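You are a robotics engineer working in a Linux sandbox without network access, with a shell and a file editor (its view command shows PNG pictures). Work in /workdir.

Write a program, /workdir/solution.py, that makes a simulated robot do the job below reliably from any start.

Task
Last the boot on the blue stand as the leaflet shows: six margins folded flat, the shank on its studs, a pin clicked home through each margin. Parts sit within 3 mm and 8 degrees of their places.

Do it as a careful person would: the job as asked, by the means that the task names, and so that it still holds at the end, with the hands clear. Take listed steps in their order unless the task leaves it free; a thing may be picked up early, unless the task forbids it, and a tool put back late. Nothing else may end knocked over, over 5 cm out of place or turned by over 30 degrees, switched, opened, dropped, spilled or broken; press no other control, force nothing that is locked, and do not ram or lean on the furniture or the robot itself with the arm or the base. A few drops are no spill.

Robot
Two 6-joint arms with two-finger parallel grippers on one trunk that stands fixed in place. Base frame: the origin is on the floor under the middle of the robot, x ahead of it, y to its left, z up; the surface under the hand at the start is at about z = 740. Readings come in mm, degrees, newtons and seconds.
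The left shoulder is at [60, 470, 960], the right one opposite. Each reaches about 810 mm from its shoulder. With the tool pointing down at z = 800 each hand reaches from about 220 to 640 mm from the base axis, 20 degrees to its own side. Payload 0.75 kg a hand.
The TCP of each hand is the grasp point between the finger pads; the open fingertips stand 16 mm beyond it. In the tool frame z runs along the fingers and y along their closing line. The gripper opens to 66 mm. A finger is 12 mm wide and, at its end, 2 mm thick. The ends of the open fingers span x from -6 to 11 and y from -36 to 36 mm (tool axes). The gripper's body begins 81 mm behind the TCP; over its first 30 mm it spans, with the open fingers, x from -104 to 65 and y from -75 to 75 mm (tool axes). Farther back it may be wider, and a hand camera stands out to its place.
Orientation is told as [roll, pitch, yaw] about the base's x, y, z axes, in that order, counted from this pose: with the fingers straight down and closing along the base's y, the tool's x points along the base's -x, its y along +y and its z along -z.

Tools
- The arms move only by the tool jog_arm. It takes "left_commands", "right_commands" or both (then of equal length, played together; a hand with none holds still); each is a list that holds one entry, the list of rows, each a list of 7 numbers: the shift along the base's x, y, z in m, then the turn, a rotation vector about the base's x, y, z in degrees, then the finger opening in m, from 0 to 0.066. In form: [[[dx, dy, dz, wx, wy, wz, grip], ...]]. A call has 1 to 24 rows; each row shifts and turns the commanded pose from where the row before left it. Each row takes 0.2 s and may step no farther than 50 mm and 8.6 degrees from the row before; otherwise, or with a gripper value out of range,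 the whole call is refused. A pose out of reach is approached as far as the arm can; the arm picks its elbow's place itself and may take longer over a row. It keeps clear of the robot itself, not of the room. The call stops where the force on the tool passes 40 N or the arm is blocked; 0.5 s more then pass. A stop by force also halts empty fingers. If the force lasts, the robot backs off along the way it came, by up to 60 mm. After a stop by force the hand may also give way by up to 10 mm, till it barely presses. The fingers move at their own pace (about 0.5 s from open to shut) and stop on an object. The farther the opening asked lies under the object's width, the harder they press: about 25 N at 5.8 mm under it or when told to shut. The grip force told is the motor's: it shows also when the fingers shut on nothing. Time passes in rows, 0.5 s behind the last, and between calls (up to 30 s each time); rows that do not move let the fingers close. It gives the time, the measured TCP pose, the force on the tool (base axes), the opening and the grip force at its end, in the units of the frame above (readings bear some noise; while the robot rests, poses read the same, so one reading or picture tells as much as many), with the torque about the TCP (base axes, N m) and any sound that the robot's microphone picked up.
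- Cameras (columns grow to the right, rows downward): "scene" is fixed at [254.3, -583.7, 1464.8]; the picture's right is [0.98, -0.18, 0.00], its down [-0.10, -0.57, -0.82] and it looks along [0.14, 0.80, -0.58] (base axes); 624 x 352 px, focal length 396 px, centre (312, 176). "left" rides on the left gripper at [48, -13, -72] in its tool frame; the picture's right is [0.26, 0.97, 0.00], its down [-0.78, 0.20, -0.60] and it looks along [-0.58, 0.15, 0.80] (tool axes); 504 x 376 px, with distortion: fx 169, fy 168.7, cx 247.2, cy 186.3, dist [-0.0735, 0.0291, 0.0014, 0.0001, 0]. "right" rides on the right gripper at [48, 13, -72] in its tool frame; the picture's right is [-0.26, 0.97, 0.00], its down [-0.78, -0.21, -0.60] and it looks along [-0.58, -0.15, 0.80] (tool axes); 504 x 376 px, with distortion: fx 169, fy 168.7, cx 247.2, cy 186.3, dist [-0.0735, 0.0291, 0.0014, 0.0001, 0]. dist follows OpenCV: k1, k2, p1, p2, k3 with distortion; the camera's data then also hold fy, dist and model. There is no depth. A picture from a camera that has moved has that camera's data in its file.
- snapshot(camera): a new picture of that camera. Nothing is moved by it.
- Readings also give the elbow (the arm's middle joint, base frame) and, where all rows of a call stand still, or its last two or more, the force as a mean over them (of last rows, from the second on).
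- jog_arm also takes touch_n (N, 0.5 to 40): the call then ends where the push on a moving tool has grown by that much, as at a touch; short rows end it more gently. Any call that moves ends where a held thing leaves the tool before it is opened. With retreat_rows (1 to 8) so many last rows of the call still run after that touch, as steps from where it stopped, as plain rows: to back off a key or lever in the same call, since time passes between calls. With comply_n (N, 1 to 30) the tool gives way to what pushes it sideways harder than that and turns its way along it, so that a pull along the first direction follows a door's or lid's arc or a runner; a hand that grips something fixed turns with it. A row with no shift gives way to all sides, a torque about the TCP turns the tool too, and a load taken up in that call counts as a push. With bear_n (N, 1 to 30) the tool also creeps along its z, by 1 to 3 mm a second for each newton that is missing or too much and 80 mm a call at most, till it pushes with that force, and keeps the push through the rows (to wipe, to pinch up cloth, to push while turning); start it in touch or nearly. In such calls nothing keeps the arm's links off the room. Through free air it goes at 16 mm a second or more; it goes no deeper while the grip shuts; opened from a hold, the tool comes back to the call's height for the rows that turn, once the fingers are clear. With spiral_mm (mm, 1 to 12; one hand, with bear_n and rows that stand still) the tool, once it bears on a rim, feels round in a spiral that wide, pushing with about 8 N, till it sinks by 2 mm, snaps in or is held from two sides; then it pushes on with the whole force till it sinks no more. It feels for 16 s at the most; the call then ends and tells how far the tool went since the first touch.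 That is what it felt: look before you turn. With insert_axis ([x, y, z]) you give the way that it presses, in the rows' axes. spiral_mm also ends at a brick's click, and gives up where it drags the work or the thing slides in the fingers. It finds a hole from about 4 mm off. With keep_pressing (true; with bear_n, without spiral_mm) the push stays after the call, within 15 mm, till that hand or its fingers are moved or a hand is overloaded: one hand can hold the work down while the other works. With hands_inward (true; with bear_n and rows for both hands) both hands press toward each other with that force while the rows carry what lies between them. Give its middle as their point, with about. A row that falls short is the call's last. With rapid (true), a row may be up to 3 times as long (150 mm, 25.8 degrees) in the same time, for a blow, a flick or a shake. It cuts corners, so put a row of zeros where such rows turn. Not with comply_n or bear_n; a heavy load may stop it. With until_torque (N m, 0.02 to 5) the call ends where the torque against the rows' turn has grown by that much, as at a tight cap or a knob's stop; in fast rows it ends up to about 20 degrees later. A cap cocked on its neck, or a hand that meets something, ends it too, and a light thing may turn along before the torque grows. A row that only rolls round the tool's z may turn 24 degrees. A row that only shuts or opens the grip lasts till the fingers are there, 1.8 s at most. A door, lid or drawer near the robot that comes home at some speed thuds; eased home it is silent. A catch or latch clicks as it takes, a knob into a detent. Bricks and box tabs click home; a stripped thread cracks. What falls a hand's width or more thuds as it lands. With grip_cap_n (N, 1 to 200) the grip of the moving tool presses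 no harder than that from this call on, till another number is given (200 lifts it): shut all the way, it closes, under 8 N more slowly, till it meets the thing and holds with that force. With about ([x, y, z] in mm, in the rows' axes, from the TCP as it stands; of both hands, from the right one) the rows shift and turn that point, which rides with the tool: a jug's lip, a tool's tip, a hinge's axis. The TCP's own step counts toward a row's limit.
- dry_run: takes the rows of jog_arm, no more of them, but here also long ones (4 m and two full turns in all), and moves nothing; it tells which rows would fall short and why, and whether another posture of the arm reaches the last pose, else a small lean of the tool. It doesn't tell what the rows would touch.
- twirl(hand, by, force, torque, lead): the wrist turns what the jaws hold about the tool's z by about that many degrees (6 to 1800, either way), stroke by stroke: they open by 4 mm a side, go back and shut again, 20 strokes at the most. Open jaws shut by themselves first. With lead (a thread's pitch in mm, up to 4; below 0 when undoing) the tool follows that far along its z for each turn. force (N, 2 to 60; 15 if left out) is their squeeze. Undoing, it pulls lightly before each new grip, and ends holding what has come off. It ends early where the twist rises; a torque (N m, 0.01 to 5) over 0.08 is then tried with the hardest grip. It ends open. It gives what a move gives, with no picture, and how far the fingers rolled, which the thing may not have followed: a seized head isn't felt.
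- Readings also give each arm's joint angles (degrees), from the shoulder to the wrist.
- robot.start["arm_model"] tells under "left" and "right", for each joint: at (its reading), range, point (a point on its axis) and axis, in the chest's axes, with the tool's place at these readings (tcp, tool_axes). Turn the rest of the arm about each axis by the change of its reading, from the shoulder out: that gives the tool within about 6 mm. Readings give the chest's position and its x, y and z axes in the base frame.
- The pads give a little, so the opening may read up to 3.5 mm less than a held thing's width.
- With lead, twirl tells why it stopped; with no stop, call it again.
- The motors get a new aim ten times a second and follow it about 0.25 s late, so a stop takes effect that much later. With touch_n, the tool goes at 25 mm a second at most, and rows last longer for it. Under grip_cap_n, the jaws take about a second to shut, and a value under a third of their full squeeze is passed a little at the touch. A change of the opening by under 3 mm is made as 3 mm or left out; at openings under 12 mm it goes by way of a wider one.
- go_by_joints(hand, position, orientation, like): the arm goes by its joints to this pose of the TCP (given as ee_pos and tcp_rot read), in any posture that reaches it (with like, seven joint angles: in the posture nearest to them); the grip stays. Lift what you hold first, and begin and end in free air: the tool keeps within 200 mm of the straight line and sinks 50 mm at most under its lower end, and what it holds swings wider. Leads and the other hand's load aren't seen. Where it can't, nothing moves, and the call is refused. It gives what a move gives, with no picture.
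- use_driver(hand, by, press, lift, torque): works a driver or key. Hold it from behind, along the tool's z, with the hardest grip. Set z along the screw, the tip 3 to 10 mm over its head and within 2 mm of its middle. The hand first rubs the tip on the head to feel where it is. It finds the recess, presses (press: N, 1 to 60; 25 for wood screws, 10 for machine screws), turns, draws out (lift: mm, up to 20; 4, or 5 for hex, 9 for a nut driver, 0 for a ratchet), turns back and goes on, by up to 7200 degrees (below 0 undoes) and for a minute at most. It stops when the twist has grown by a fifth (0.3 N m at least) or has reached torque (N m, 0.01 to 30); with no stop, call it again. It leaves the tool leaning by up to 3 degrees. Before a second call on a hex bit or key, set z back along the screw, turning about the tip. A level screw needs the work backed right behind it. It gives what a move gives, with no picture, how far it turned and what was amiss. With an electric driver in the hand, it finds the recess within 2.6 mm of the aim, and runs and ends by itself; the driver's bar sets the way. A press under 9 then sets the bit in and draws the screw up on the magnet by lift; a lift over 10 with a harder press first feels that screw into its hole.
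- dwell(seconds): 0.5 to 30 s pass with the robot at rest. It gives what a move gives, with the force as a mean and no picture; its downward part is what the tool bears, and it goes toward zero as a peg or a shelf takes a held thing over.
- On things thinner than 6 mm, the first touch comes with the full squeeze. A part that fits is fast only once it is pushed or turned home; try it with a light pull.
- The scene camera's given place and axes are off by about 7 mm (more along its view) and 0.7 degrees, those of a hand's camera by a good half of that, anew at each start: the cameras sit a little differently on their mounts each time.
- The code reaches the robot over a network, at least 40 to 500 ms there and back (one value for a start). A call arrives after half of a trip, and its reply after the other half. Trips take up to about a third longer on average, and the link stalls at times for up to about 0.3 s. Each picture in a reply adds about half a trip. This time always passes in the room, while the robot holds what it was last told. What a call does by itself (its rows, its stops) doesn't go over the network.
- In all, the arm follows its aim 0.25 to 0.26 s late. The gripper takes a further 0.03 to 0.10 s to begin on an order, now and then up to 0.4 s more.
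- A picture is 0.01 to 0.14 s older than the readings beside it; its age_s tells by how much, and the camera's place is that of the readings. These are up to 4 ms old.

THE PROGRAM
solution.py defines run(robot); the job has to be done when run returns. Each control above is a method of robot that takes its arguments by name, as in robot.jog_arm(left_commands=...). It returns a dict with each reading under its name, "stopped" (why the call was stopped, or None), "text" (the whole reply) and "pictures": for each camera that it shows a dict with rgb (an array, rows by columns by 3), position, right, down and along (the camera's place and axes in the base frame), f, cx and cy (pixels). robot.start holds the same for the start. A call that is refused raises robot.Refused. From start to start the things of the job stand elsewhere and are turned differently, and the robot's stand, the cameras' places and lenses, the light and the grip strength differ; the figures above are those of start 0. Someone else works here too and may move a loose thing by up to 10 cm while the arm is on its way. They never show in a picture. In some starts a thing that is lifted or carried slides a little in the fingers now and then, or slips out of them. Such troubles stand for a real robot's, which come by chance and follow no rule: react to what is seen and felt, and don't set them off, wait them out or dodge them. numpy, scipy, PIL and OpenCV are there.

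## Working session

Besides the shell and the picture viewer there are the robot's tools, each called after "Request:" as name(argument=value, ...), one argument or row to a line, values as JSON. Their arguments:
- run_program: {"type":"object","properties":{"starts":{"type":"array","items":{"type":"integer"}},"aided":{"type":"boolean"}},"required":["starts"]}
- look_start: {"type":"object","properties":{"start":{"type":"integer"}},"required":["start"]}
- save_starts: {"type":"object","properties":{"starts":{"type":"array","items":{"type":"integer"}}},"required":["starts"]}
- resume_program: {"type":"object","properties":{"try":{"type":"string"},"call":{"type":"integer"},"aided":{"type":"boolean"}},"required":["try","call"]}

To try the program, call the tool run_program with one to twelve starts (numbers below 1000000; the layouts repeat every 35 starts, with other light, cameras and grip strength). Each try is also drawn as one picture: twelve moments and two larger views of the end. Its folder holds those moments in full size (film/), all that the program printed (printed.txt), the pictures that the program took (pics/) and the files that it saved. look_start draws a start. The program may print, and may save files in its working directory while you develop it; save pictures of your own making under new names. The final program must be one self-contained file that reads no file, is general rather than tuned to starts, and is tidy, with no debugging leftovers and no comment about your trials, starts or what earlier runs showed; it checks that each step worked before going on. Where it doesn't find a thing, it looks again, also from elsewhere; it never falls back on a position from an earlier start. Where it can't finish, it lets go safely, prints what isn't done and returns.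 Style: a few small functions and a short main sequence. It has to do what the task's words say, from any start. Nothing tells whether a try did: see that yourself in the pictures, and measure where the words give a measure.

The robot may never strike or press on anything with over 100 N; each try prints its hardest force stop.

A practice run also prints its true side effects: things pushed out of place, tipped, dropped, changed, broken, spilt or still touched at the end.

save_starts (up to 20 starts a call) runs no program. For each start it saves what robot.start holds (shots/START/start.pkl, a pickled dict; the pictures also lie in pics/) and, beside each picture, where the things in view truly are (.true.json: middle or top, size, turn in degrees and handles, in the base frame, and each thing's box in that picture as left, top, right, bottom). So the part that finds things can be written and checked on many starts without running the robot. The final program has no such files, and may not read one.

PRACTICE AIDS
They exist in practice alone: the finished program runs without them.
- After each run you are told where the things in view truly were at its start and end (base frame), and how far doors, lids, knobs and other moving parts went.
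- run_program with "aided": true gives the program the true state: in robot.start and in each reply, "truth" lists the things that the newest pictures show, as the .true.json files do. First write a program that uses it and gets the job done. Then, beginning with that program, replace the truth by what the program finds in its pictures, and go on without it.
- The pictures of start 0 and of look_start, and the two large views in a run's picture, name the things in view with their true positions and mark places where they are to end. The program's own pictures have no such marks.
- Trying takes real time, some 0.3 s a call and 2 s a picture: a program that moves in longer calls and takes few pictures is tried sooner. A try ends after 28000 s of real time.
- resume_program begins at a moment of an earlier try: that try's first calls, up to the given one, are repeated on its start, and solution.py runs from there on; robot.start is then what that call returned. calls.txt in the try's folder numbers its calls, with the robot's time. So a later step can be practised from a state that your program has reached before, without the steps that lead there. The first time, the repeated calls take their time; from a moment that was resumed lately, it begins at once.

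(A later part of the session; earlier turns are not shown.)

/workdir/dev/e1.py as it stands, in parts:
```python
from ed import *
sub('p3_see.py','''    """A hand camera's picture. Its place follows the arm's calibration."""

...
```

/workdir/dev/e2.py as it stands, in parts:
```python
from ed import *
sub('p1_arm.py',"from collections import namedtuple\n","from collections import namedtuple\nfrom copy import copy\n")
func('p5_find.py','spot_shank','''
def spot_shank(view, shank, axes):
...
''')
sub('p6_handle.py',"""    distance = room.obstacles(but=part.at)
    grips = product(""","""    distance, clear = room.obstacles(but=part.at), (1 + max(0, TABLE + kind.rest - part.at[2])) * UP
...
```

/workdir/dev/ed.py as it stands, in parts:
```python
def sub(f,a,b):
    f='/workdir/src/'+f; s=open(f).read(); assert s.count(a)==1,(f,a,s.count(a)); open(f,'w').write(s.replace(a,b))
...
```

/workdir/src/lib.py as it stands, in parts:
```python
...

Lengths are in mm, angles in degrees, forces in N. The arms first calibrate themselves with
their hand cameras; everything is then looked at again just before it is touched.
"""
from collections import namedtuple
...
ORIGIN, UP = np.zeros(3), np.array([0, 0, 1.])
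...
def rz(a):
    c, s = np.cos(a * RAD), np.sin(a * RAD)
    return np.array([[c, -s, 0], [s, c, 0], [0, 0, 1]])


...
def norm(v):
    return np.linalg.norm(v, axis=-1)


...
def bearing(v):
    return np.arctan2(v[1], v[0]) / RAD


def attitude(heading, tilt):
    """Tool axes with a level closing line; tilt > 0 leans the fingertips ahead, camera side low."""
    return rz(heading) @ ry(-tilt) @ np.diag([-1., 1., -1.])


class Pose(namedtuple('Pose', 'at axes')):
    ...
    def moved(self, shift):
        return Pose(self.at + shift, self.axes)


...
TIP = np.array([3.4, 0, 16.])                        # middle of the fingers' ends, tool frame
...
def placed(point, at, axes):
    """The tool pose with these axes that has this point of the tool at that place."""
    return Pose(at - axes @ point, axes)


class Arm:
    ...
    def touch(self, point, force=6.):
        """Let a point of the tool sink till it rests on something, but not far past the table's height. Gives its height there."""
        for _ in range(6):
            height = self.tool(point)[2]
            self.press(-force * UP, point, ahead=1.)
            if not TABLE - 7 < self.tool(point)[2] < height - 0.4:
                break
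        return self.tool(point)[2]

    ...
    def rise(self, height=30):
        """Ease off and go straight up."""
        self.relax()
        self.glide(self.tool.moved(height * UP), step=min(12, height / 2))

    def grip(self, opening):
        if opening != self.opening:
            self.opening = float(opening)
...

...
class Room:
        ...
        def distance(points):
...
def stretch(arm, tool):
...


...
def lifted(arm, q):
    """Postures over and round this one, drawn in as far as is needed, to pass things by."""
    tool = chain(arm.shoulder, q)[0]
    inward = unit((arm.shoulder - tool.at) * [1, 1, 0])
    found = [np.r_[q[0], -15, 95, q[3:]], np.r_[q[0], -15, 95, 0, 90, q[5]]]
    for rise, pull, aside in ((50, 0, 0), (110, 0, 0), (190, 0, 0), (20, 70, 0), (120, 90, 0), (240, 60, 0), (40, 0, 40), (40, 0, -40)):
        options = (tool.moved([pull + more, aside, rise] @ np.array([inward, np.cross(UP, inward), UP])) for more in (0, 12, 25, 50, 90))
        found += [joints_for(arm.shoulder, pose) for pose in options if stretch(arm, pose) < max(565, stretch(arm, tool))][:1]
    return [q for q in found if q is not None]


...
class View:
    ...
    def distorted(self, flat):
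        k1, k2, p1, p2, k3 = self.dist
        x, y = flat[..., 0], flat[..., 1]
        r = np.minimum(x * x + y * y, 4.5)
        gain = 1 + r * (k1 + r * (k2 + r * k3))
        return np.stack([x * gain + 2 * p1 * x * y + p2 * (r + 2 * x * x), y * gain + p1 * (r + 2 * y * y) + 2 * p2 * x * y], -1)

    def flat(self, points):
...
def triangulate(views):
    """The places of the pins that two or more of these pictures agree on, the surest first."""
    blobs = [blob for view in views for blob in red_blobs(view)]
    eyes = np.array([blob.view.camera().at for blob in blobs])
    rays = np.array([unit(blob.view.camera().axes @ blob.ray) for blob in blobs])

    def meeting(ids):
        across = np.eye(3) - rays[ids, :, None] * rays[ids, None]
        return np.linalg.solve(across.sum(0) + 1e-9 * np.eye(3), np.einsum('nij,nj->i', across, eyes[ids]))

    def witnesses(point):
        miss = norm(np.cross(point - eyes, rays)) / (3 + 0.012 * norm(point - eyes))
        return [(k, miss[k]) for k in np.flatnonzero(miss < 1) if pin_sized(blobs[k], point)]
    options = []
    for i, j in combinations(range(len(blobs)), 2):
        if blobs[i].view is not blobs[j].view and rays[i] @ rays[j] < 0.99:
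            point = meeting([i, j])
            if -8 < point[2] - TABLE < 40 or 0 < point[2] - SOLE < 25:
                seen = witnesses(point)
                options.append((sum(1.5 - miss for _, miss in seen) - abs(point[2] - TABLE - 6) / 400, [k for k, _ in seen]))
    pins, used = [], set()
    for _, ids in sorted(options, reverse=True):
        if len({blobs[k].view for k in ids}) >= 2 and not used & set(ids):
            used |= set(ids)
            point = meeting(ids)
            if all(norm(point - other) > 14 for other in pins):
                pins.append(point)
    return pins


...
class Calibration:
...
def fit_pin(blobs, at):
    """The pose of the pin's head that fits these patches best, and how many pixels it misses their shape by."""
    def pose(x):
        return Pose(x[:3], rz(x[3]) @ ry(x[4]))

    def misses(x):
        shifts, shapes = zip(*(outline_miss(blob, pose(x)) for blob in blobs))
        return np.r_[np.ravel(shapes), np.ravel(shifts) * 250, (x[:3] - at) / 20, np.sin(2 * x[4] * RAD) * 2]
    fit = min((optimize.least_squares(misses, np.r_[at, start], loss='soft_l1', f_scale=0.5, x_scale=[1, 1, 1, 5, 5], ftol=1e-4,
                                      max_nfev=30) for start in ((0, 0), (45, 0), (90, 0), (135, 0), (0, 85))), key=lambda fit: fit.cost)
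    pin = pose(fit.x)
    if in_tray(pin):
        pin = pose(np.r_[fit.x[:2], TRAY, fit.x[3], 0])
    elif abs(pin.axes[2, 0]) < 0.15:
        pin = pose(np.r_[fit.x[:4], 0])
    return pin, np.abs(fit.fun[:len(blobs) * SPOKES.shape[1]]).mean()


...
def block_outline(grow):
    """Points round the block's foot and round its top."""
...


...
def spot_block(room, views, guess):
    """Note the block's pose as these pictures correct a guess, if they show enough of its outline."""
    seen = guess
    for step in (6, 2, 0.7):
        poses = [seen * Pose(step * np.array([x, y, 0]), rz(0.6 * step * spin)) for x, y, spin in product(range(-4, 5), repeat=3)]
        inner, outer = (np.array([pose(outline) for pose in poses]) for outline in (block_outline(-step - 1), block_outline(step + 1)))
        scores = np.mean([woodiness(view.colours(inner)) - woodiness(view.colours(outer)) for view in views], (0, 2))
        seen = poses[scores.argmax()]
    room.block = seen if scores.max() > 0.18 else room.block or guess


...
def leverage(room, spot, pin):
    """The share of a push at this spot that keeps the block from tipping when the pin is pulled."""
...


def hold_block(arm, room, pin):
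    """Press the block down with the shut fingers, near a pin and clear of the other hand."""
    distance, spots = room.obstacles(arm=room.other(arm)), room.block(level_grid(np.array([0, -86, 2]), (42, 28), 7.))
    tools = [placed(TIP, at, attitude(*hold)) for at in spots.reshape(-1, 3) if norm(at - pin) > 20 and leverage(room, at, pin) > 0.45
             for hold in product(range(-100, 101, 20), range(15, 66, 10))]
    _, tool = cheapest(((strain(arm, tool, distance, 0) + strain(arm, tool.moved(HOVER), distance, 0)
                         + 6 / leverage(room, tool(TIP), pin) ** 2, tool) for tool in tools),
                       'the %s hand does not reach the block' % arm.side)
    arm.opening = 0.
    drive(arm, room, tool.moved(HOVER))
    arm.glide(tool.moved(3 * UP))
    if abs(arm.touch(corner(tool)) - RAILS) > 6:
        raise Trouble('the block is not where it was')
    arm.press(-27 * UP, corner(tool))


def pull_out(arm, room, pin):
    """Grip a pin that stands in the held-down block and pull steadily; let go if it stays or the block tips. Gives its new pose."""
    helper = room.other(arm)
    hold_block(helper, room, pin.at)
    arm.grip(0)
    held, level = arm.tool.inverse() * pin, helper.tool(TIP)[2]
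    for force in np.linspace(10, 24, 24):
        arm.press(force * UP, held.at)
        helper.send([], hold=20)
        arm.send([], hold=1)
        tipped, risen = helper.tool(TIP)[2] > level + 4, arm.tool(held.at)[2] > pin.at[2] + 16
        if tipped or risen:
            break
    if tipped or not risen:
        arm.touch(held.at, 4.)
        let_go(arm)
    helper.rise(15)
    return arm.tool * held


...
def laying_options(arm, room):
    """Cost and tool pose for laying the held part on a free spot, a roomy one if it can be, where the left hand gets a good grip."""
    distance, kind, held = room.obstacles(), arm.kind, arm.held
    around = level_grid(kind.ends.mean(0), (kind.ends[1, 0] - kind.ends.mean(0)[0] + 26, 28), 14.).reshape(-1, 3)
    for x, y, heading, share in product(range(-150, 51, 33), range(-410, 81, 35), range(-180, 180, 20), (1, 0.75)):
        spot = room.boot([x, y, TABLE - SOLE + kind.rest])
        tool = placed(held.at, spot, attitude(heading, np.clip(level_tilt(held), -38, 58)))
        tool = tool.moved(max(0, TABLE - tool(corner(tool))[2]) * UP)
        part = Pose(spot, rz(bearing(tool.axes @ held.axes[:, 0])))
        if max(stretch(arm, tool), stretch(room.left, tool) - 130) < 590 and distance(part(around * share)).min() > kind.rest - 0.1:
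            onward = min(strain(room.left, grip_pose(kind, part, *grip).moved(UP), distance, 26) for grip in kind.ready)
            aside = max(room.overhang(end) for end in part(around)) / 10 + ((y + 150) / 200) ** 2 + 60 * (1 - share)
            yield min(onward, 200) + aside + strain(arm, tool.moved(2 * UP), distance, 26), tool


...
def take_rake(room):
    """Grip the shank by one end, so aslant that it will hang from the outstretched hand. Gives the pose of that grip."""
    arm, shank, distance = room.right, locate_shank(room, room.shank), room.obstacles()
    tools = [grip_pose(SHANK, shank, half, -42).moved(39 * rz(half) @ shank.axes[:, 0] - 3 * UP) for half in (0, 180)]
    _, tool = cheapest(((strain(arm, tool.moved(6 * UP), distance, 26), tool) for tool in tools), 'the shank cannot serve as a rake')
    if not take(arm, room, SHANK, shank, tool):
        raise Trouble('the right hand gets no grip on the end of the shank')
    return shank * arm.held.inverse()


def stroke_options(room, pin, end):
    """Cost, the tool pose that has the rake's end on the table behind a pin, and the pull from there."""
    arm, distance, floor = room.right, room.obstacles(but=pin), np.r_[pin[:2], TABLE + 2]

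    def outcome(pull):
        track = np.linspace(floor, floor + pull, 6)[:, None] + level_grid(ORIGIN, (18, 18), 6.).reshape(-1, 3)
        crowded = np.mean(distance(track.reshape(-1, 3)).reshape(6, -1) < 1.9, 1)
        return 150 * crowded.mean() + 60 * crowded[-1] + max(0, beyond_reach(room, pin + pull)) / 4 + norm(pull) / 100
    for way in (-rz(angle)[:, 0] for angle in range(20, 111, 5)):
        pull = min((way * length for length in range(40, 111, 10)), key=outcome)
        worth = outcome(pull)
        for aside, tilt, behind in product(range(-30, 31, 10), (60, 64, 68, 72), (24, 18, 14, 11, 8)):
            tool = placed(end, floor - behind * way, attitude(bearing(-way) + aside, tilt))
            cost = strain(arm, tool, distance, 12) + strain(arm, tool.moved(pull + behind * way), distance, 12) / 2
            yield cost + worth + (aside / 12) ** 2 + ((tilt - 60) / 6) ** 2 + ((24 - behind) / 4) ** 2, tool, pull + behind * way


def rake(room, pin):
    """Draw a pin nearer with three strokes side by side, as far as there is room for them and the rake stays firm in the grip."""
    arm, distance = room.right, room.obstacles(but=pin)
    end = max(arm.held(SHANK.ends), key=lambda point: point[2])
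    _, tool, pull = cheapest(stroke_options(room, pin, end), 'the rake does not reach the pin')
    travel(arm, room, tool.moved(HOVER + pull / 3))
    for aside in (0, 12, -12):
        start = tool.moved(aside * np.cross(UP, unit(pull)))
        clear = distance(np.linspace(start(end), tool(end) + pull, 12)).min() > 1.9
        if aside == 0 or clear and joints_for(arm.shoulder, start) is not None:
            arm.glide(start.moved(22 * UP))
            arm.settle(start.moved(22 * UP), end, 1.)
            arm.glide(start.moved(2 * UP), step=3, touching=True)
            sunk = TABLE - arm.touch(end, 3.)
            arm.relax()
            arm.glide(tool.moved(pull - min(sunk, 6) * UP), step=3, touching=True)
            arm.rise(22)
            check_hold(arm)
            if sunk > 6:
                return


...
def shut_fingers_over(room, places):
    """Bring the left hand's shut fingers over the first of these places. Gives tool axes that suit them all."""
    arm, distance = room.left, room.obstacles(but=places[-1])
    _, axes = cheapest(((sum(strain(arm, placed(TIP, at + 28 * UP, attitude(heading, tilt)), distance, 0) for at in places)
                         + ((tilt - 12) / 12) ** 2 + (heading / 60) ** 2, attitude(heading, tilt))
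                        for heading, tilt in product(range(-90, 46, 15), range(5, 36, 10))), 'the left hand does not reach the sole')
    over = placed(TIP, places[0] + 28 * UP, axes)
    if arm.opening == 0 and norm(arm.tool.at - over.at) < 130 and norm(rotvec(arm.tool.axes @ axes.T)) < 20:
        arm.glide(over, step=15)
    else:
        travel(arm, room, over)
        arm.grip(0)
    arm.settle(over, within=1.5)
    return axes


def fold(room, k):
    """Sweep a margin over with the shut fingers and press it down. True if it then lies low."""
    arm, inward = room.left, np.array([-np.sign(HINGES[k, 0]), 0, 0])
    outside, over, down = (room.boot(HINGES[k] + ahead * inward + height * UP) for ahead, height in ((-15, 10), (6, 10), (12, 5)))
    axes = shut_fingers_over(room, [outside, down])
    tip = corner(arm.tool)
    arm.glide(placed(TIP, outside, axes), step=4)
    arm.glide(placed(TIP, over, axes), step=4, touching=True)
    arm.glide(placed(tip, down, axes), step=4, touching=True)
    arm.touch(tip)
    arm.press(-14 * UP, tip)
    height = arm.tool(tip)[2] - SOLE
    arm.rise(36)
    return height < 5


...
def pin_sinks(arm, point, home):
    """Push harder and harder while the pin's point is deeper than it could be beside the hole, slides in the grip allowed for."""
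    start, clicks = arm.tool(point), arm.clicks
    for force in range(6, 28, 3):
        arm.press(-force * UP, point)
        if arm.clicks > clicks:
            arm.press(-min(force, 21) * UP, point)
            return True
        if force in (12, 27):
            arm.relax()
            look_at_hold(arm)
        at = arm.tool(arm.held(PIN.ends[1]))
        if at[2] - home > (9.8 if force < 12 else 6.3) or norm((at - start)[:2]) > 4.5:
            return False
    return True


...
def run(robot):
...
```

```bash
cd /workdir/dev && python - <<'E'
from ed import *
sub('p1_arm.py','"""Let a point of the tool sink till it rests on something, but not far past the table\'s height. Gives its height there."""',
 '"""Let a point of the tool sink till it rests on something, at most a little past the table. Gives its height there."""')
sub('p1_arm.py','''Lengths are in mm, angles in degrees, forces in N. The arms first calibrate themselves with
their hand cameras; everything is then looked at again just before it is touched.
''','''Lengths are in mm, angles in degrees, forces in N. The arms first calibrate themselves with their hand cameras;
everything is then looked at again just before it is touched. The left hand works on the boot, and the right hand
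lays within its reach what lies too far off. The main sequence is run(), at the end.
''')
sub('p2_room.py','''    for rise, pull, aside in ((50, 0, 0), (110, 0, 0), (190, 0, 0), (20, 70, 0), (120, 90, 0), (240, 60, 0), (40, 0, 40), (40, 0, -40)):
        options = (tool.moved([pull + more, aside, rise] @ np.array([inward, np.cross(UP, inward), UP])) for more in (0, 12, 25, 50, 90))
''','''    ways = np.array([inward, np.cross(UP, inward), UP])
    for rise, pull, aside in ((50, 0, 0), (110, 0, 0), (190, 0, 0), (20, 70, 0), (120, 90, 0), (240, 60, 0),
                              (40, 0, 40), (40, 0, -40)):
        options = (tool.moved([pull + more, aside, rise] @ ways) for more in (0, 12, 25, 50, 90))
''')
sub('p3_see.py','''p2 * (r + 2 * x * x), y * gain''','''p2 * (r + 2 * x * x),
                         y * gain''')
sub('p5_find.py','''    fit = min((optimize.least_squares(misses, np.r_[at, start], loss='soft_l1', f_scale=0.5, x_scale=[1, 1, 1, 5, 5], ftol=1e-4,
                                      max_nfev=30) for start in ((0, 0), (45, 0), (90, 0), (135, 0), (0, 85))), key=lambda fit: fit.cost)
''','''    fits = [optimize.least_squares(misses, np.r_[at, start], loss='soft_l1', f_scale=0.5, x_scale=[1, 1, 1, 5, 5], ftol=1e-4,
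                                   max_nfev=30) for start in ((0, 0), (45, 0), (90, 0), (135, 0), (0, 85))]
    fit = min(fits, key=lambda fit: fit.cost)
''')
sub('p5_find.py','''rz(0.6 * step * spin)) for x, y, spin in product(range(-4, 5), repeat=3)]
        inner, outer = (np.array([pose(outline) for pose in poses]) for outline in (block_outline(-step - 1), block_outline(step + 1)))
''','''rz(0.6 * step * spin))
                 for x, y, spin in product(range(-4, 5), repeat=3)]
        inner, outer = (np.array([pose(outline) for pose in poses]) for outline in map(block_outline, (-step - 1, step + 1)))
''')
sub('p6_handle.py','''for at in spots.reshape(-1, 3) if norm(at - pin) > 20 and leverage(room, at, pin) > 0.45
''','''for at in spots.reshape(-1, 3)
             if norm(at - pin) > 20 and leverage(room, at, pin) > 0.45
''')
sub('p6_handle.py','"""Grip a pin that stands in the held-down block and pull steadily; let go if it stays or the block tips. Gives its new pose."""',
 '"""Grip a pin that stands in the held-down block and pull steadily; let go if it stays or the block tips.\n    Gives its new pose."""')
sub('p6_handle.py','"""Cost and tool pose for laying the held part on a free spot, a roomy one if it can be, where the left hand gets a good grip."""',
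 '"""Cost and tool pose for laying the held part on a free spot, best a roomy one, where the left hand gets a good grip."""')
sub('p6_handle.py','''        if max(stretch(arm, tool), stretch(room.left, tool) - 130) < 590 and distance(part(around * share)).min() > kind.rest - 0.1:
''','''        within_reach = max(stretch(arm, tool), stretch(room.left, tool) - 130) < 590
        if within_reach and distance(part(around * share)).min() > kind.rest - 0.1:
''')
sub('p6_handle.py','''    options = []
    for x, aside, tilt in product(range(-15, 16, 5), range(-60, 1, 10), range(15, 46, 5)):
        tool = placed(TIP, block([x, -36, -8] if way < 0 else [x, -132, -13]), attitude(bearing(-block.axes[:, 0]) + aside, tilt))
''','''    options, wall = [], (-36, -8) if way < 0 else (-132, -13)
    for x, aside, tilt in product(range(-15, 16, 5), range(-60, 1, 10), range(15, 46, 5)):
        tool = placed(TIP, block([x, *wall]), attitude(bearing(-block.axes[:, 0]) + aside, tilt))
''')
sub('p6_handle.py','''for tool in tools), 'the shank cannot serve as a rake')''','''for tool in tools),
                       'the shank cannot serve as a rake')''')
sub('p6_handle.py','''            yield cost + worth + (aside / 12) ** 2 + ((tilt - 60) / 6) ** 2 + ((24 - behind) / 4) ** 2, tool, pull + behind * way
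''','''            cost += (aside / 12) ** 2 + ((tilt - 60) / 6) ** 2 + ((24 - behind) / 4) ** 2
            yield cost + worth, tool, pull + behind * way
''')
sub('p6_handle.py','"""Draw a pin nearer with three strokes side by side, as far as there is room for them and the rake stays firm in the grip."""',
 '"""Draw a pin nearer with three strokes side by side, as far as there is room and the rake stays firm in the grip."""')
sub('p7_job.py','''range(5, 36, 10))), 'the left hand does not reach the sole')''','''range(5, 36, 10))),
                       'the left hand does not reach the sole')''')
sub('p7_job.py','''height * UP) for ahead, height in ((-15''','''height * UP)
                           for ahead, height in ((-15''')
sub('p7_job.py','"""Push harder and harder while the pin\'s point is deeper than it could be beside the hole, slides in the grip allowed for."""',
 '"""Push harder and harder while the pin\'s point is deeper than it could be beside the hole.\n    A slide in the grip is allowed for."""')
E
cd .. && ./mk.sh src/t2.py && rm -rf src_v7 && cp -r src src_v7 && cp src/lib.py solution.py && python -c "
import runpy; m=runpy.run_path('solution.py'); print('ok', callable(m['run']))" && awk 'length>128' solution.py | wc -l; wc -l solution.py; grep -c 'open(\|pickle\|truth' solution.py; tail -22 solution.py
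```

```text
ok True
0
1641 solution.py
0


def run(robot):
    room = Room(robot)
    try:
        persist(prepare, room, attempts=3)
        persist(fold_side, room, [0, 1, 2])
        persist(fold_side, room, [3, 4, 5])
        room.folded = True
        persist(gather, room, attempts=13)
        persist(set_shank, room)
        for _ in range(6):
            persist(set_pin, room)
        inspect(room)
        if room.block_home:
            persist(return_block, room, attempts=2)
    except Exception as trouble:
        print('Stopped: %s. Not done: %s.' % (trouble, ', '.join(left_to_do(room)) or 'the last check'))
    try:
        persist(free_hands, room, attempts=3)
    except (Trouble, robot.Refused) as trouble:
        print('The hands are not parked, as %s.' % trouble)
```

```bash
cd /workdir && cmp solution.py src/lib.py && wc -l solution.py && python3 -c "import solution; print('ok')" && (python3 -m pyflakes solution.py 2>/dev/null || true)
```

```text
1641 solution.py
ok
```

```bash
cd /workdir && sed -n 1,420p solution.py
```

```text
"""Last the boot: fold six margins, set the shank on its studs, click six pins home.

Lengths are in mm, angles in degrees, forces in N. The arms first calibrate themselves with their hand cameras;
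everything is then looked at again just before it is touched. The left hand works on the boot, and the right hand
lays within its reach what lies too far off. The main sequence is run(), at the end.
"""
from collections import namedtuple
from heapq import heappop, heappush
from itertools import combinations, product

import cv2
import numpy as np
from scipy import linalg, ndimage, optimize

RAD = np.pi / 180
ORIGIN, UP = np.zeros(3), np.array([0, 0, 1.])
# Heights: of the table, of a pin in the block's tray, of the shank on its rails and of the insole.
TABLE, TRAY, RAILS, SOLE = 740., 752., 762., 916.


class Trouble(Exception):
    """A step did not come off."""


# ---------------------------------------------------------------- geometry

def rx(a):
    c, s = np.cos(a * RAD), np.sin(a * RAD)
    return np.array([[1, 0, 0], [0, c, -s], [0, s, c]])


def ry(a):
    c, s = np.cos(a * RAD), np.sin(a * RAD)
    return np.array([[c, 0, s], [0, 1, 0], [-s, 0, c]])


def rz(a):
    c, s = np.cos(a * RAD), np.sin(a * RAD)
    return np.array([[c, -s, 0], [s, c, 0], [0, 0, 1]])


def turn(vector):
    return cv2.Rodrigues(np.asarray(vector, float) * RAD)[0]


def rotvec(R):
    return cv2.Rodrigues(R)[0].ravel() / RAD


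def norm(v):
    return np.linalg.norm(v, axis=-1)


def unit(v):
    return np.asarray(v, float) / norm(v)[..., None]


def bearing(v):
    return np.arctan2(v[1], v[0]) / RAD


def attitude(heading, tilt):
    """Tool axes with a level closing line; tilt > 0 leans the fingertips ahead, camera side low."""
    return rz(heading) @ ry(-tilt) @ np.diag([-1., 1., -1.])


class Pose(namedtuple('Pose', 'at axes')):
    """A place and three axes (the columns). A part's first axis runs along it, a pin's to its point."""

    def __call__(self, local):
        return self.at + np.asarray(local, float) @ self.axes.T

    def __mul__(self, other):
        return Pose(self(other.at), self.axes @ other.axes)

    def inverse(self):
        return Pose(-self.at @ self.axes, self.axes.T)

    def moved(self, shift):
        return Pose(self.at + shift, self.axes)


# ---------------------------------------------------------------- the arms

SHOULDER = {'left': np.array([60, 470, 960.]), 'right': np.array([60, -470, 960.])}
UPPER, BEND, FORE, HAND = 305.94, 11.31, 300., 199.8
FLANGE = np.array([[0, 0, 1.], [0, 1, 0], [-1, 0, 0]])
LOW, HIGH = np.array([[-170, -100, 8, -160, 8, -168.], [170, 70, 150, 160, 120, 168.]])
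SOFT = np.array([0.5, 0.26, 0.15, 1., 0.3, 1.])      # degrees that each joint gives per N m
TIP = np.array([3.4, 0, 16.])                        # middle of the fingers' ends, tool frame
TIP_EDGE = np.array([4.9, 0, 0])                     # from there to a fingertip's corner


def chain(shoulder, q):
    """The tool's pose, and a point and the direction of each joint's axis."""
    waist = rz(q[0])
    forearm = waist @ ry(q[1] + q[2] - 90)
    rolled = forearm @ rx(q[3])
    axes = rolled @ ry(q[4]) @ rx(q[5]) @ FLANGE
    elbow = shoulder + UPPER * (waist @ ry(q[1] + BEND))[:, 2]
    wrist = elbow + FORE * forearm[:, 0]
    return (Pose(wrist + HAND * axes[:, 2], axes), np.array([shoulder, shoulder, elbow, wrist, wrist, wrist]),
            np.array([UP, waist[:, 1], waist[:, 1], forearm[:, 0], rolled[:, 1], axes[:, 2]]))


def jacobian(q, point=(0, 0, 0)):
    tool, places, axes = chain(ORIGIN, q)
    return np.vstack([np.cross(axes, tool(point) - places).T * RAD, axes.T])


def joints_for(shoulder, tool):
    """Joint angles for a tool pose; None if it is out of reach."""
    w = tool([0, 0, -HAND]) - shoulder
    d = norm(w)
    if not 120 < d < UPPER + FORE - 6:
        return None
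    waist = bearing(w)
    upper = (np.arctan2(norm(w[:2]), w[2]) - np.arccos((UPPER**2 + d**2 - FORE**2) / (2 * UPPER * d))) / RAD - BEND
    elbow = np.arccos((d**2 - UPPER**2 - FORE**2) / (2 * UPPER * FORE)) / RAD + BEND
    M = (rz(waist) @ ry(upper + elbow - 90)).T @ tool.axes @ FLANGE.T
    q = np.array([waist, upper, elbow, bearing([-M[2, 0], M[1, 0]]),
                  np.arccos(np.clip(M[0, 0], -1, 1)) / RAD, bearing([M[0, 2], M[0, 1]])])
    return q if (q > LOW).all() and (q < HIGH).all() else None


def slack(q):
    """How far each joint's aim lies from where it rests, and its play in friction to either side."""
    tool, places, _ = chain(ORIGIN, q)
    load = 9.81e-3 * norm((0.74 * places[2] + 1.21 * places[3] + 76 * tool.axes[:, 2])[:2])
    return (np.array([0, -0.05 - 0.13 * load, -0.1, 0, 0, 0]),
            np.array([0.13, 0.5 + 0.08 * load, 0.45, 0.17, 0.24, 0.13]))


def corner(tool):
    """The lower corner of the fingers' ends, tool frame."""
    return TIP - np.sign(tool.axes[2, 0]) * TIP_EDGE


def placed(point, at, axes):
    """The tool pose with these axes that has this point of the tool at that place."""
    return Pose(at - axes @ point, axes)


class Arm:
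    """One arm. `error` is its calibration: joint offsets, the camera's shift and turn, the shoulder's shift."""

    def __init__(self, robot, side):
        self.robot, self.side = robot, side
        self.error, self.opening, self.way = np.zeros(15), 66., np.zeros(6)
        self.kind, self.held = None, None        # what it carries, and that part's pose in the tool frame
        self.clicks, self.greys = 0, []          # the clicks heard, the middle colours of its pictures
        self.read(robot.start)
        self.aim = self.raw + slack(self.raw)[0]
        picture = robot.start['pictures'][side]
        U, _, V = np.linalg.svd(np.array([picture['right'], picture['down'], picture['along']]).T)
        self.mount = Pose(np.array([48.4, -12.6 if side == 'left' else 12.6, -72.4]), self.tool.axes.T @ U @ V)

    @property
    def q(self):
        return self.raw + self.error[:6]

    @property
    def shoulder(self):
        return SHOULDER[self.side] + self.error[12:]

    @property
    def tool(self):
        return chain(self.shoulder, self.q)[0]

    def read(self, reply):
        side = self.side
        q = np.delete(reply[side + '_joint angles'], 2) * ([-1, 1, 1, -1, 1, -1] if side == 'left' else 1)
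        tool, J = chain(SHOULDER[side], q)[0], jacobian(q)
        roll, pitch, yaw = reply[side + '_tcp_rot']
        axes = rz(yaw) @ ry(pitch) @ rx(roll) @ attitude(0, 0)
        miss = np.r_[reply[side + '_ee_pos'] - tool.at, rotvec(axes @ tool.axes.T)]
        self.raw = q + np.linalg.solve(J.T @ J + np.eye(6), J.T @ miss)
        self.width = reply[side + '_gripper_width']
        text = reply.get('text', '')
        self.stopped = reply.get('stopped') or 'out of reach' in text
        self.clicks += 'heard: snap' in text

    def send(self, aims, hold=0):
        """Lead the motors through these joint aims, then stand still for some rows."""
        rows, last = [], chain(ORIGIN, self.aim)[0]
        for aim in aims:
            tool = chain(ORIGIN, aim)[0]
            shift, spin = tool.at - last.at, rotvec(tool.axes @ last.axes.T)
            n = int(max(norm(shift) / 48, norm(spin) / 8.3)) + 1
            rows += [[*map(float, shift / n / 1000), *map(float, spin / n), self.opening / 1000]] * n
            last, self.aim = tool, aim
        rows += [[0.] * 6 + [self.opening / 1000]] * hold
        for first in range(0, len(rows), 24):
            self.read(self.robot.jog_arm(**{self.side + '_commands': [rows[first:first + 24]]}))
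            if self.stopped:
                self.aim = self.raw.copy()
                return

    def follow(self, path, hold=0, touching=False):
        """Go through these joint angles, aiming ahead of each joint by its sag and friction."""
        before, reached, aim, aims = self.q, self.q, self.aim, []
        for q in path:
            sag, play = slack(q)
            moves = np.abs(q - reached) > 0.05
            self.way = np.where(moves, np.sign(q - reached), self.way)
            reached = np.where(moves, q, reached)
            aim = np.where(moves, q - self.error[:6] + sag + self.way * play, aim)
            aims.append(aim)
        self.send(aims, hold)
        if not touching and not self.stopped:
            sag, play = slack(self.q)
            lead = self.aim - self.raw - sag
            usual = np.where(np.abs(self.q - before) > 0.15, self.way * play, lead.clip(-play, play))
            self.aim = self.aim - 0.7 * (lead - usual)

    def joints(self, tool):
        q = joints_for(self.shoulder, tool)
        if q is None:
            raise Trouble('the %s arm does not reach that far' % self.side)
        return q

    def glide(self, goal, step=6., touching=False):
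        """Go to a tool pose along a straight line. A stretched arm's friction may stop it on the way."""
        for _ in range(3):
            start = self.tool.at
            n = int(norm(goal.at - start) / step) + 1
            self.follow([self.joints(Pose(start + (goal.at - start) * k / n, goal.axes)) for k in range(1, n + 1)],
                        touching=touching)
            if touching or not self.stopped:
                return
        raise Trouble('the %s hand is held up' % self.side)

    def nudge(self, point, at, touching=False):
        """Bring a point of the tool a few mm on, sparing the stiff joints a change of direction."""
        J, miss = jacobian(self.q, point)[:3], at - self.tool(point)
        ease = np.array([1, 0.15, 0.5, 1.5, 2, 0.3])
        for _ in range(2):
            step = ease * (J.T @ np.linalg.solve(J @ np.diag(ease) @ J.T + 0.02 * np.eye(3), miss))
            ease = ease * np.where(step * self.way < 0, [0.6, 0.05, 0.2, 0.7, 0.6, 1], 1)
        self.follow([self.q + step], touching=touching)

    def settle(self, goal, point=TIP, within=0.5):
        """Bring a point of the tool to where it is in the goal pose, in free air. Asks less with each try."""
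        q, stops = self.joints(goal), 0
        for count in range(10):
            miss, askew = norm(goal(point) - self.tool(point)), norm(rotvec(goal.axes @ self.tool.axes.T))
            if miss > 4 or askew > 1.6:
                self.follow([q])
            elif miss > within + 0.025 * count ** 2:
                self.nudge(point, goal(point))
            else:
                return
            stops += bool(self.stopped)
            if stops > 1:
                raise Trouble('the %s hand is held up' % self.side)

    def press(self, force, point, ahead=0.5):
        """Push with a point of the tool, and go on by `ahead` if what it touches gives way."""
        J = jacobian(self.q, point)
        sag, play = slack(self.q)
        step = np.linalg.solve(J.T @ J + 1e-3 * np.eye(6), J[:3].T @ unit(force))
        self.way = np.sign(step)
        aim = self.raw + sag + (step / 0.03).clip(-1, 1) * play + step * ahead + SOFT * (J[:3].T @ force) / RAD / 1000
        self.send([(self.aim + aim) / 2, aim], hold=1)

    def touch(self, point, force=6.):
        """Let a point of the tool sink till it rests on something, at most a little past the table. Gives its height there."""
        for _ in range(6):
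            height = self.tool(point)[2]
            self.press(-force * UP, point, ahead=1.)
            if not TABLE - 7 < self.tool(point)[2] < height - 0.4:
                break
        return self.tool(point)[2]

    def relax(self):
        self.send([self.raw + slack(self.raw)[0]], hold=1)

    def rise(self, height=30):
        """Ease off and go straight up."""
        self.relax()
        self.glide(self.tool.moved(height * UP), step=min(12, height / 2))

    def grip(self, opening):
        if opening != self.opening:
            self.opening = float(opening)
            self.send([], hold=3)

    def snap(self):
        return View(self, self.robot.snapshot(camera=self.side)['pictures'][self.side])


# ---------------------------------------------------------------- keeping clear of things

# Balls that cover the gripper: x, y, z in the tool frame, radius, and the gap to keep.
HAND_BALLS = np.array([[-78, 0, -112, 30, 12], [-95, 0, -135, 32, 12], [-45, 0, -125, 28, 12], [0, 50, -100, 26, 12],
                       [0, -50, -100, 26, 12], [0, 0, -105, 35, 12], [46, 0, -88, 21, 12], [0, 0, -150, 35, 15]])
FINGER_BALLS = np.array([[0.8, 1, 13, 2.2, 1.5], [6, 1, 13, 2.2, 1.5], [3, 3, 4, 5, 2], [2, 8, -12, 10, 4],
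                         [0, 15, -40, 18, 8], [0, 20, -68, 23, 10]])
# Boxes: low corner, high corner, rounding. The boot, its stand and the neighbouring workplaces are told from
# the middle of the sole, toe to -y; the pin block from the middle of the shank on its rails, x along the shank.
STAND_BOXES = [([-46, -135, -66], [46, 112, 1], 20), ([-40, -10, -176], [40, 115, -40], 25),
               ([-9, -101, -176], [9, -83, -50], 9), ([-48, -150, -186], [48, 120, -167], 0),
               ([-150, -1000, -186], [150, -462, -160], 0), ([-35, -880, -186], [35, -660, -40], 0),
               ([-250, 270, -186], [300, 800, -100], 0)]
UPRIGHT_BOX = ([-42, -80, -10], [42, 80, 24], 4)
BLOCK_BOXES = [([-52, -120, -32], [52, -48, -2], 0), ([-52, -48, -32], [52, 30, -16], 0),
               ([-35, -27, -22], [-27, 27, -2], 0), ([27, -27, -22], [35, 27, -2], 0)]
# The robot's own platform, its mast and the feet of its arms, in the base frame.
BODY_BOXES = [([-400, -700, 765], [186, 700, 842], 0), ([-200, -70, 800], [70, 70, 1600], 20),
              ([-30, 380, 700], [150, 560, 1030], 80), ([-30, -560, 700], [150, -380, 1030], 80)]
PIN_BOX = ([-9, -9, -7], [9, 9, 7], 6)


class Room:
    """The two arms and what is known of the table."""

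    def __init__(self, robot):
        self.left, self.right = self.arms = Arm(robot, 'left'), Arm(robot, 'right')
        self.boot, self.block, self.shank = None, None, None
        self.block_home = None               # where the block stood, once it has been drawn nearer
        self.pins, self.pinned = [], []      # the loose pins' places, the numbers of the holes that have a pin
        self.folded, self.seated = False, False
        self.rounds, self.gatherings = 0, 0  # how often a step was begun anew, and how often a far pin was gone for
        self.tried, self.mishaps = [], []    # places where a pin was gone for, tool poses at which a grip went wrong

    def other(self, arm):
        return self.right if arm is self.left else self.left

    def obstacles(self, but=None, arm=None):
        """A function that tells how far points are from all things except the pin at `but`, and from this arm."""
        boxes = [(Pose(ORIGIN, np.eye(3)), box) for box in BODY_BOXES]
        boxes += [(self.boot, box) for box in STAND_BOXES + [UPRIGHT_BOX] * (not self.folded)] if self.boot else []
        boxes += [(self.block, box) for box in BLOCK_BOXES] if self.block else []
        pins = self.pins + [self.boot(DOTS[k] + 17 * UP) for k in self.pinned]
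        boxes += [(Pose(pin, np.eye(3)), PIN_BOX) for pin in pins if but is None or norm(pin - but) > 14]
        if arm:
            middles, radii, wanted = balls(arm, arm.q, arm.width)
            boxes += [(Pose(at, np.eye(3)), ([-r] * 3, [r] * 3, r)) for at, r in zip(middles, radii + 2 * wanted)]
        foot = max([self.boot.at[0] + 115] + [pin[0] + 45 for pin in self.pins]) if self.boot else 560
        middle = np.array([pose(np.add(low, high) / 2) for pose, (low, high, _) in boxes])
        axes = np.array([pose.axes for pose, _ in boxes])
        half = np.array([[np.subtract(high, low) / 2 - rounding] for _, (low, high, rounding) in boxes])
        rounding = np.array([box[2:] for _, box in boxes])

        def distance(points):
            height = points[:, 2] - TABLE
            leaflet = np.maximum(0.86 * (foot - points[:, 0]) + 0.51 * height, height - 270)
            out = np.abs((points - middle[:, None]) @ axes) - half
            to_boxes = norm(np.maximum(out, 0)) + np.minimum(out.max(2), 0) - rounding
            return np.vstack([height, leaflet, to_boxes]).min(0)
        return distance

    def overhang(self, point):
        """How far a point is too near the table's front edge for a thing that may fall."""
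        return max(0., self.boot.at[0] - 165 - point[0])


def balls(arm, q, opening):
    """Middles, radii and wanted gaps of the balls that cover hand and forearm."""
    tool, places, _ = chain(arm.shoulder, q)
    finger = FINGER_BALLS + [0, opening / 2, 0, 0, 0]
    table = np.vstack([finger, finger * [1, -1, 1, 1, 1], HAND_BALLS])
    forearm = np.linspace(places[3], places[2], 7)
    return np.vstack([tool(table[:, :3]), forearm]), np.r_[table[:, 3], [33] * 7], np.r_[table[:, 4], [15] * 7]


def stretch(arm, tool):
    return norm(tool([0, 0, -HAND]) - arm.shoulder)


def strain(arm, tool, distance, opening, margin=0.):
    """How awkward a tool pose is: stretched, near a joint's end or near an obstacle. inf if impossible."""
    q = joints_for(arm.shoulder, tool)
    if q is None:
        return np.inf
    middles, radii, wanted = balls(arm, q, opening)
    gaps = distance(middles) - radii
    if gaps.min() < margin - 3:
        return np.inf
    return ((max(0, stretch(arm, tool) - 520) / 25) ** 2 + (max(0, 30 - q[4]) / 8) ** 2 + (max(0, abs(q[3]) - 100) / 15) ** 2
            + ((np.maximum(0, 8 - np.minimum(q - LOW, HIGH - q)) / 3) ** 2).sum()
            + 4 * (np.maximum(0, 1 - (gaps - margin) / wanted) ** 2).sum())


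def cheapest(options, trouble):
    """The option with the lowest cost, which is its first entry."""
    best = min(options, key=lambda option: option[0], default=[np.inf])
    if best[0] == np.inf:
        raise Trouble(trouble)
    return best


def lifted(arm, q):
    """Postures over and round this one, drawn in as far as is needed, to pass things by."""
    tool = chain(arm.shoulder, q)[0]
    inward = unit((arm.shoulder - tool.at) * [1, 1, 0])
    found = [np.r_[q[0], -15, 95, q[3:]], np.r_[q[0], -15, 95, 0, 90, q[5]]]
    ways = np.array([inward, np.cross(UP, inward), UP])
    for rise, pull, aside in ((50, 0, 0), (110, 0, 0), (190, 0, 0), (20, 70, 0), (120, 90, 0), (240, 60, 0),
                              (40, 0, 40), (40, 0, -40)):
        options = (tool.moved([pull + more, aside, rise] @ ways) for more in (0, 12, 25, 50, 90))
        found += [joints_for(arm.shoulder, pose) for pose in options if stretch(arm, pose) < max(565, stretch(arm, tool))][:1]
    return [q for q in found if q is not None]


def steps(a, b):
    """Joint angles from a to b, a row's worth apart."""
    start, end = chain(ORIGIN, a)[0], chain(ORIGIN, b)[0]
    n = int(max(np.abs(b - a).max() / 6, norm(end.at - start.at) / 28, norm(rotvec(end.axes @ start.axes.T)) / 6)) + 1
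    return list(np.linspace(a, b, n + 1)[1:])


def route(arm, room, goal):
    """The cheapest clear way to these joint angles, by way of other postures where that is better."""
    distance = room.obstacles(arm=room.other(arm))
    stops = [arm.q, goal] + lifted(arm, arm.q) + lifted(arm, goal)

    def gap(q):
        middles, radii, _ = balls(arm, q, max(arm.width, arm.opening))
        load = distance((chain(arm.shoulder, q)[0] * arm.held)(arm.kind.ends)).min() - 3 if arm.held else np.inf
```

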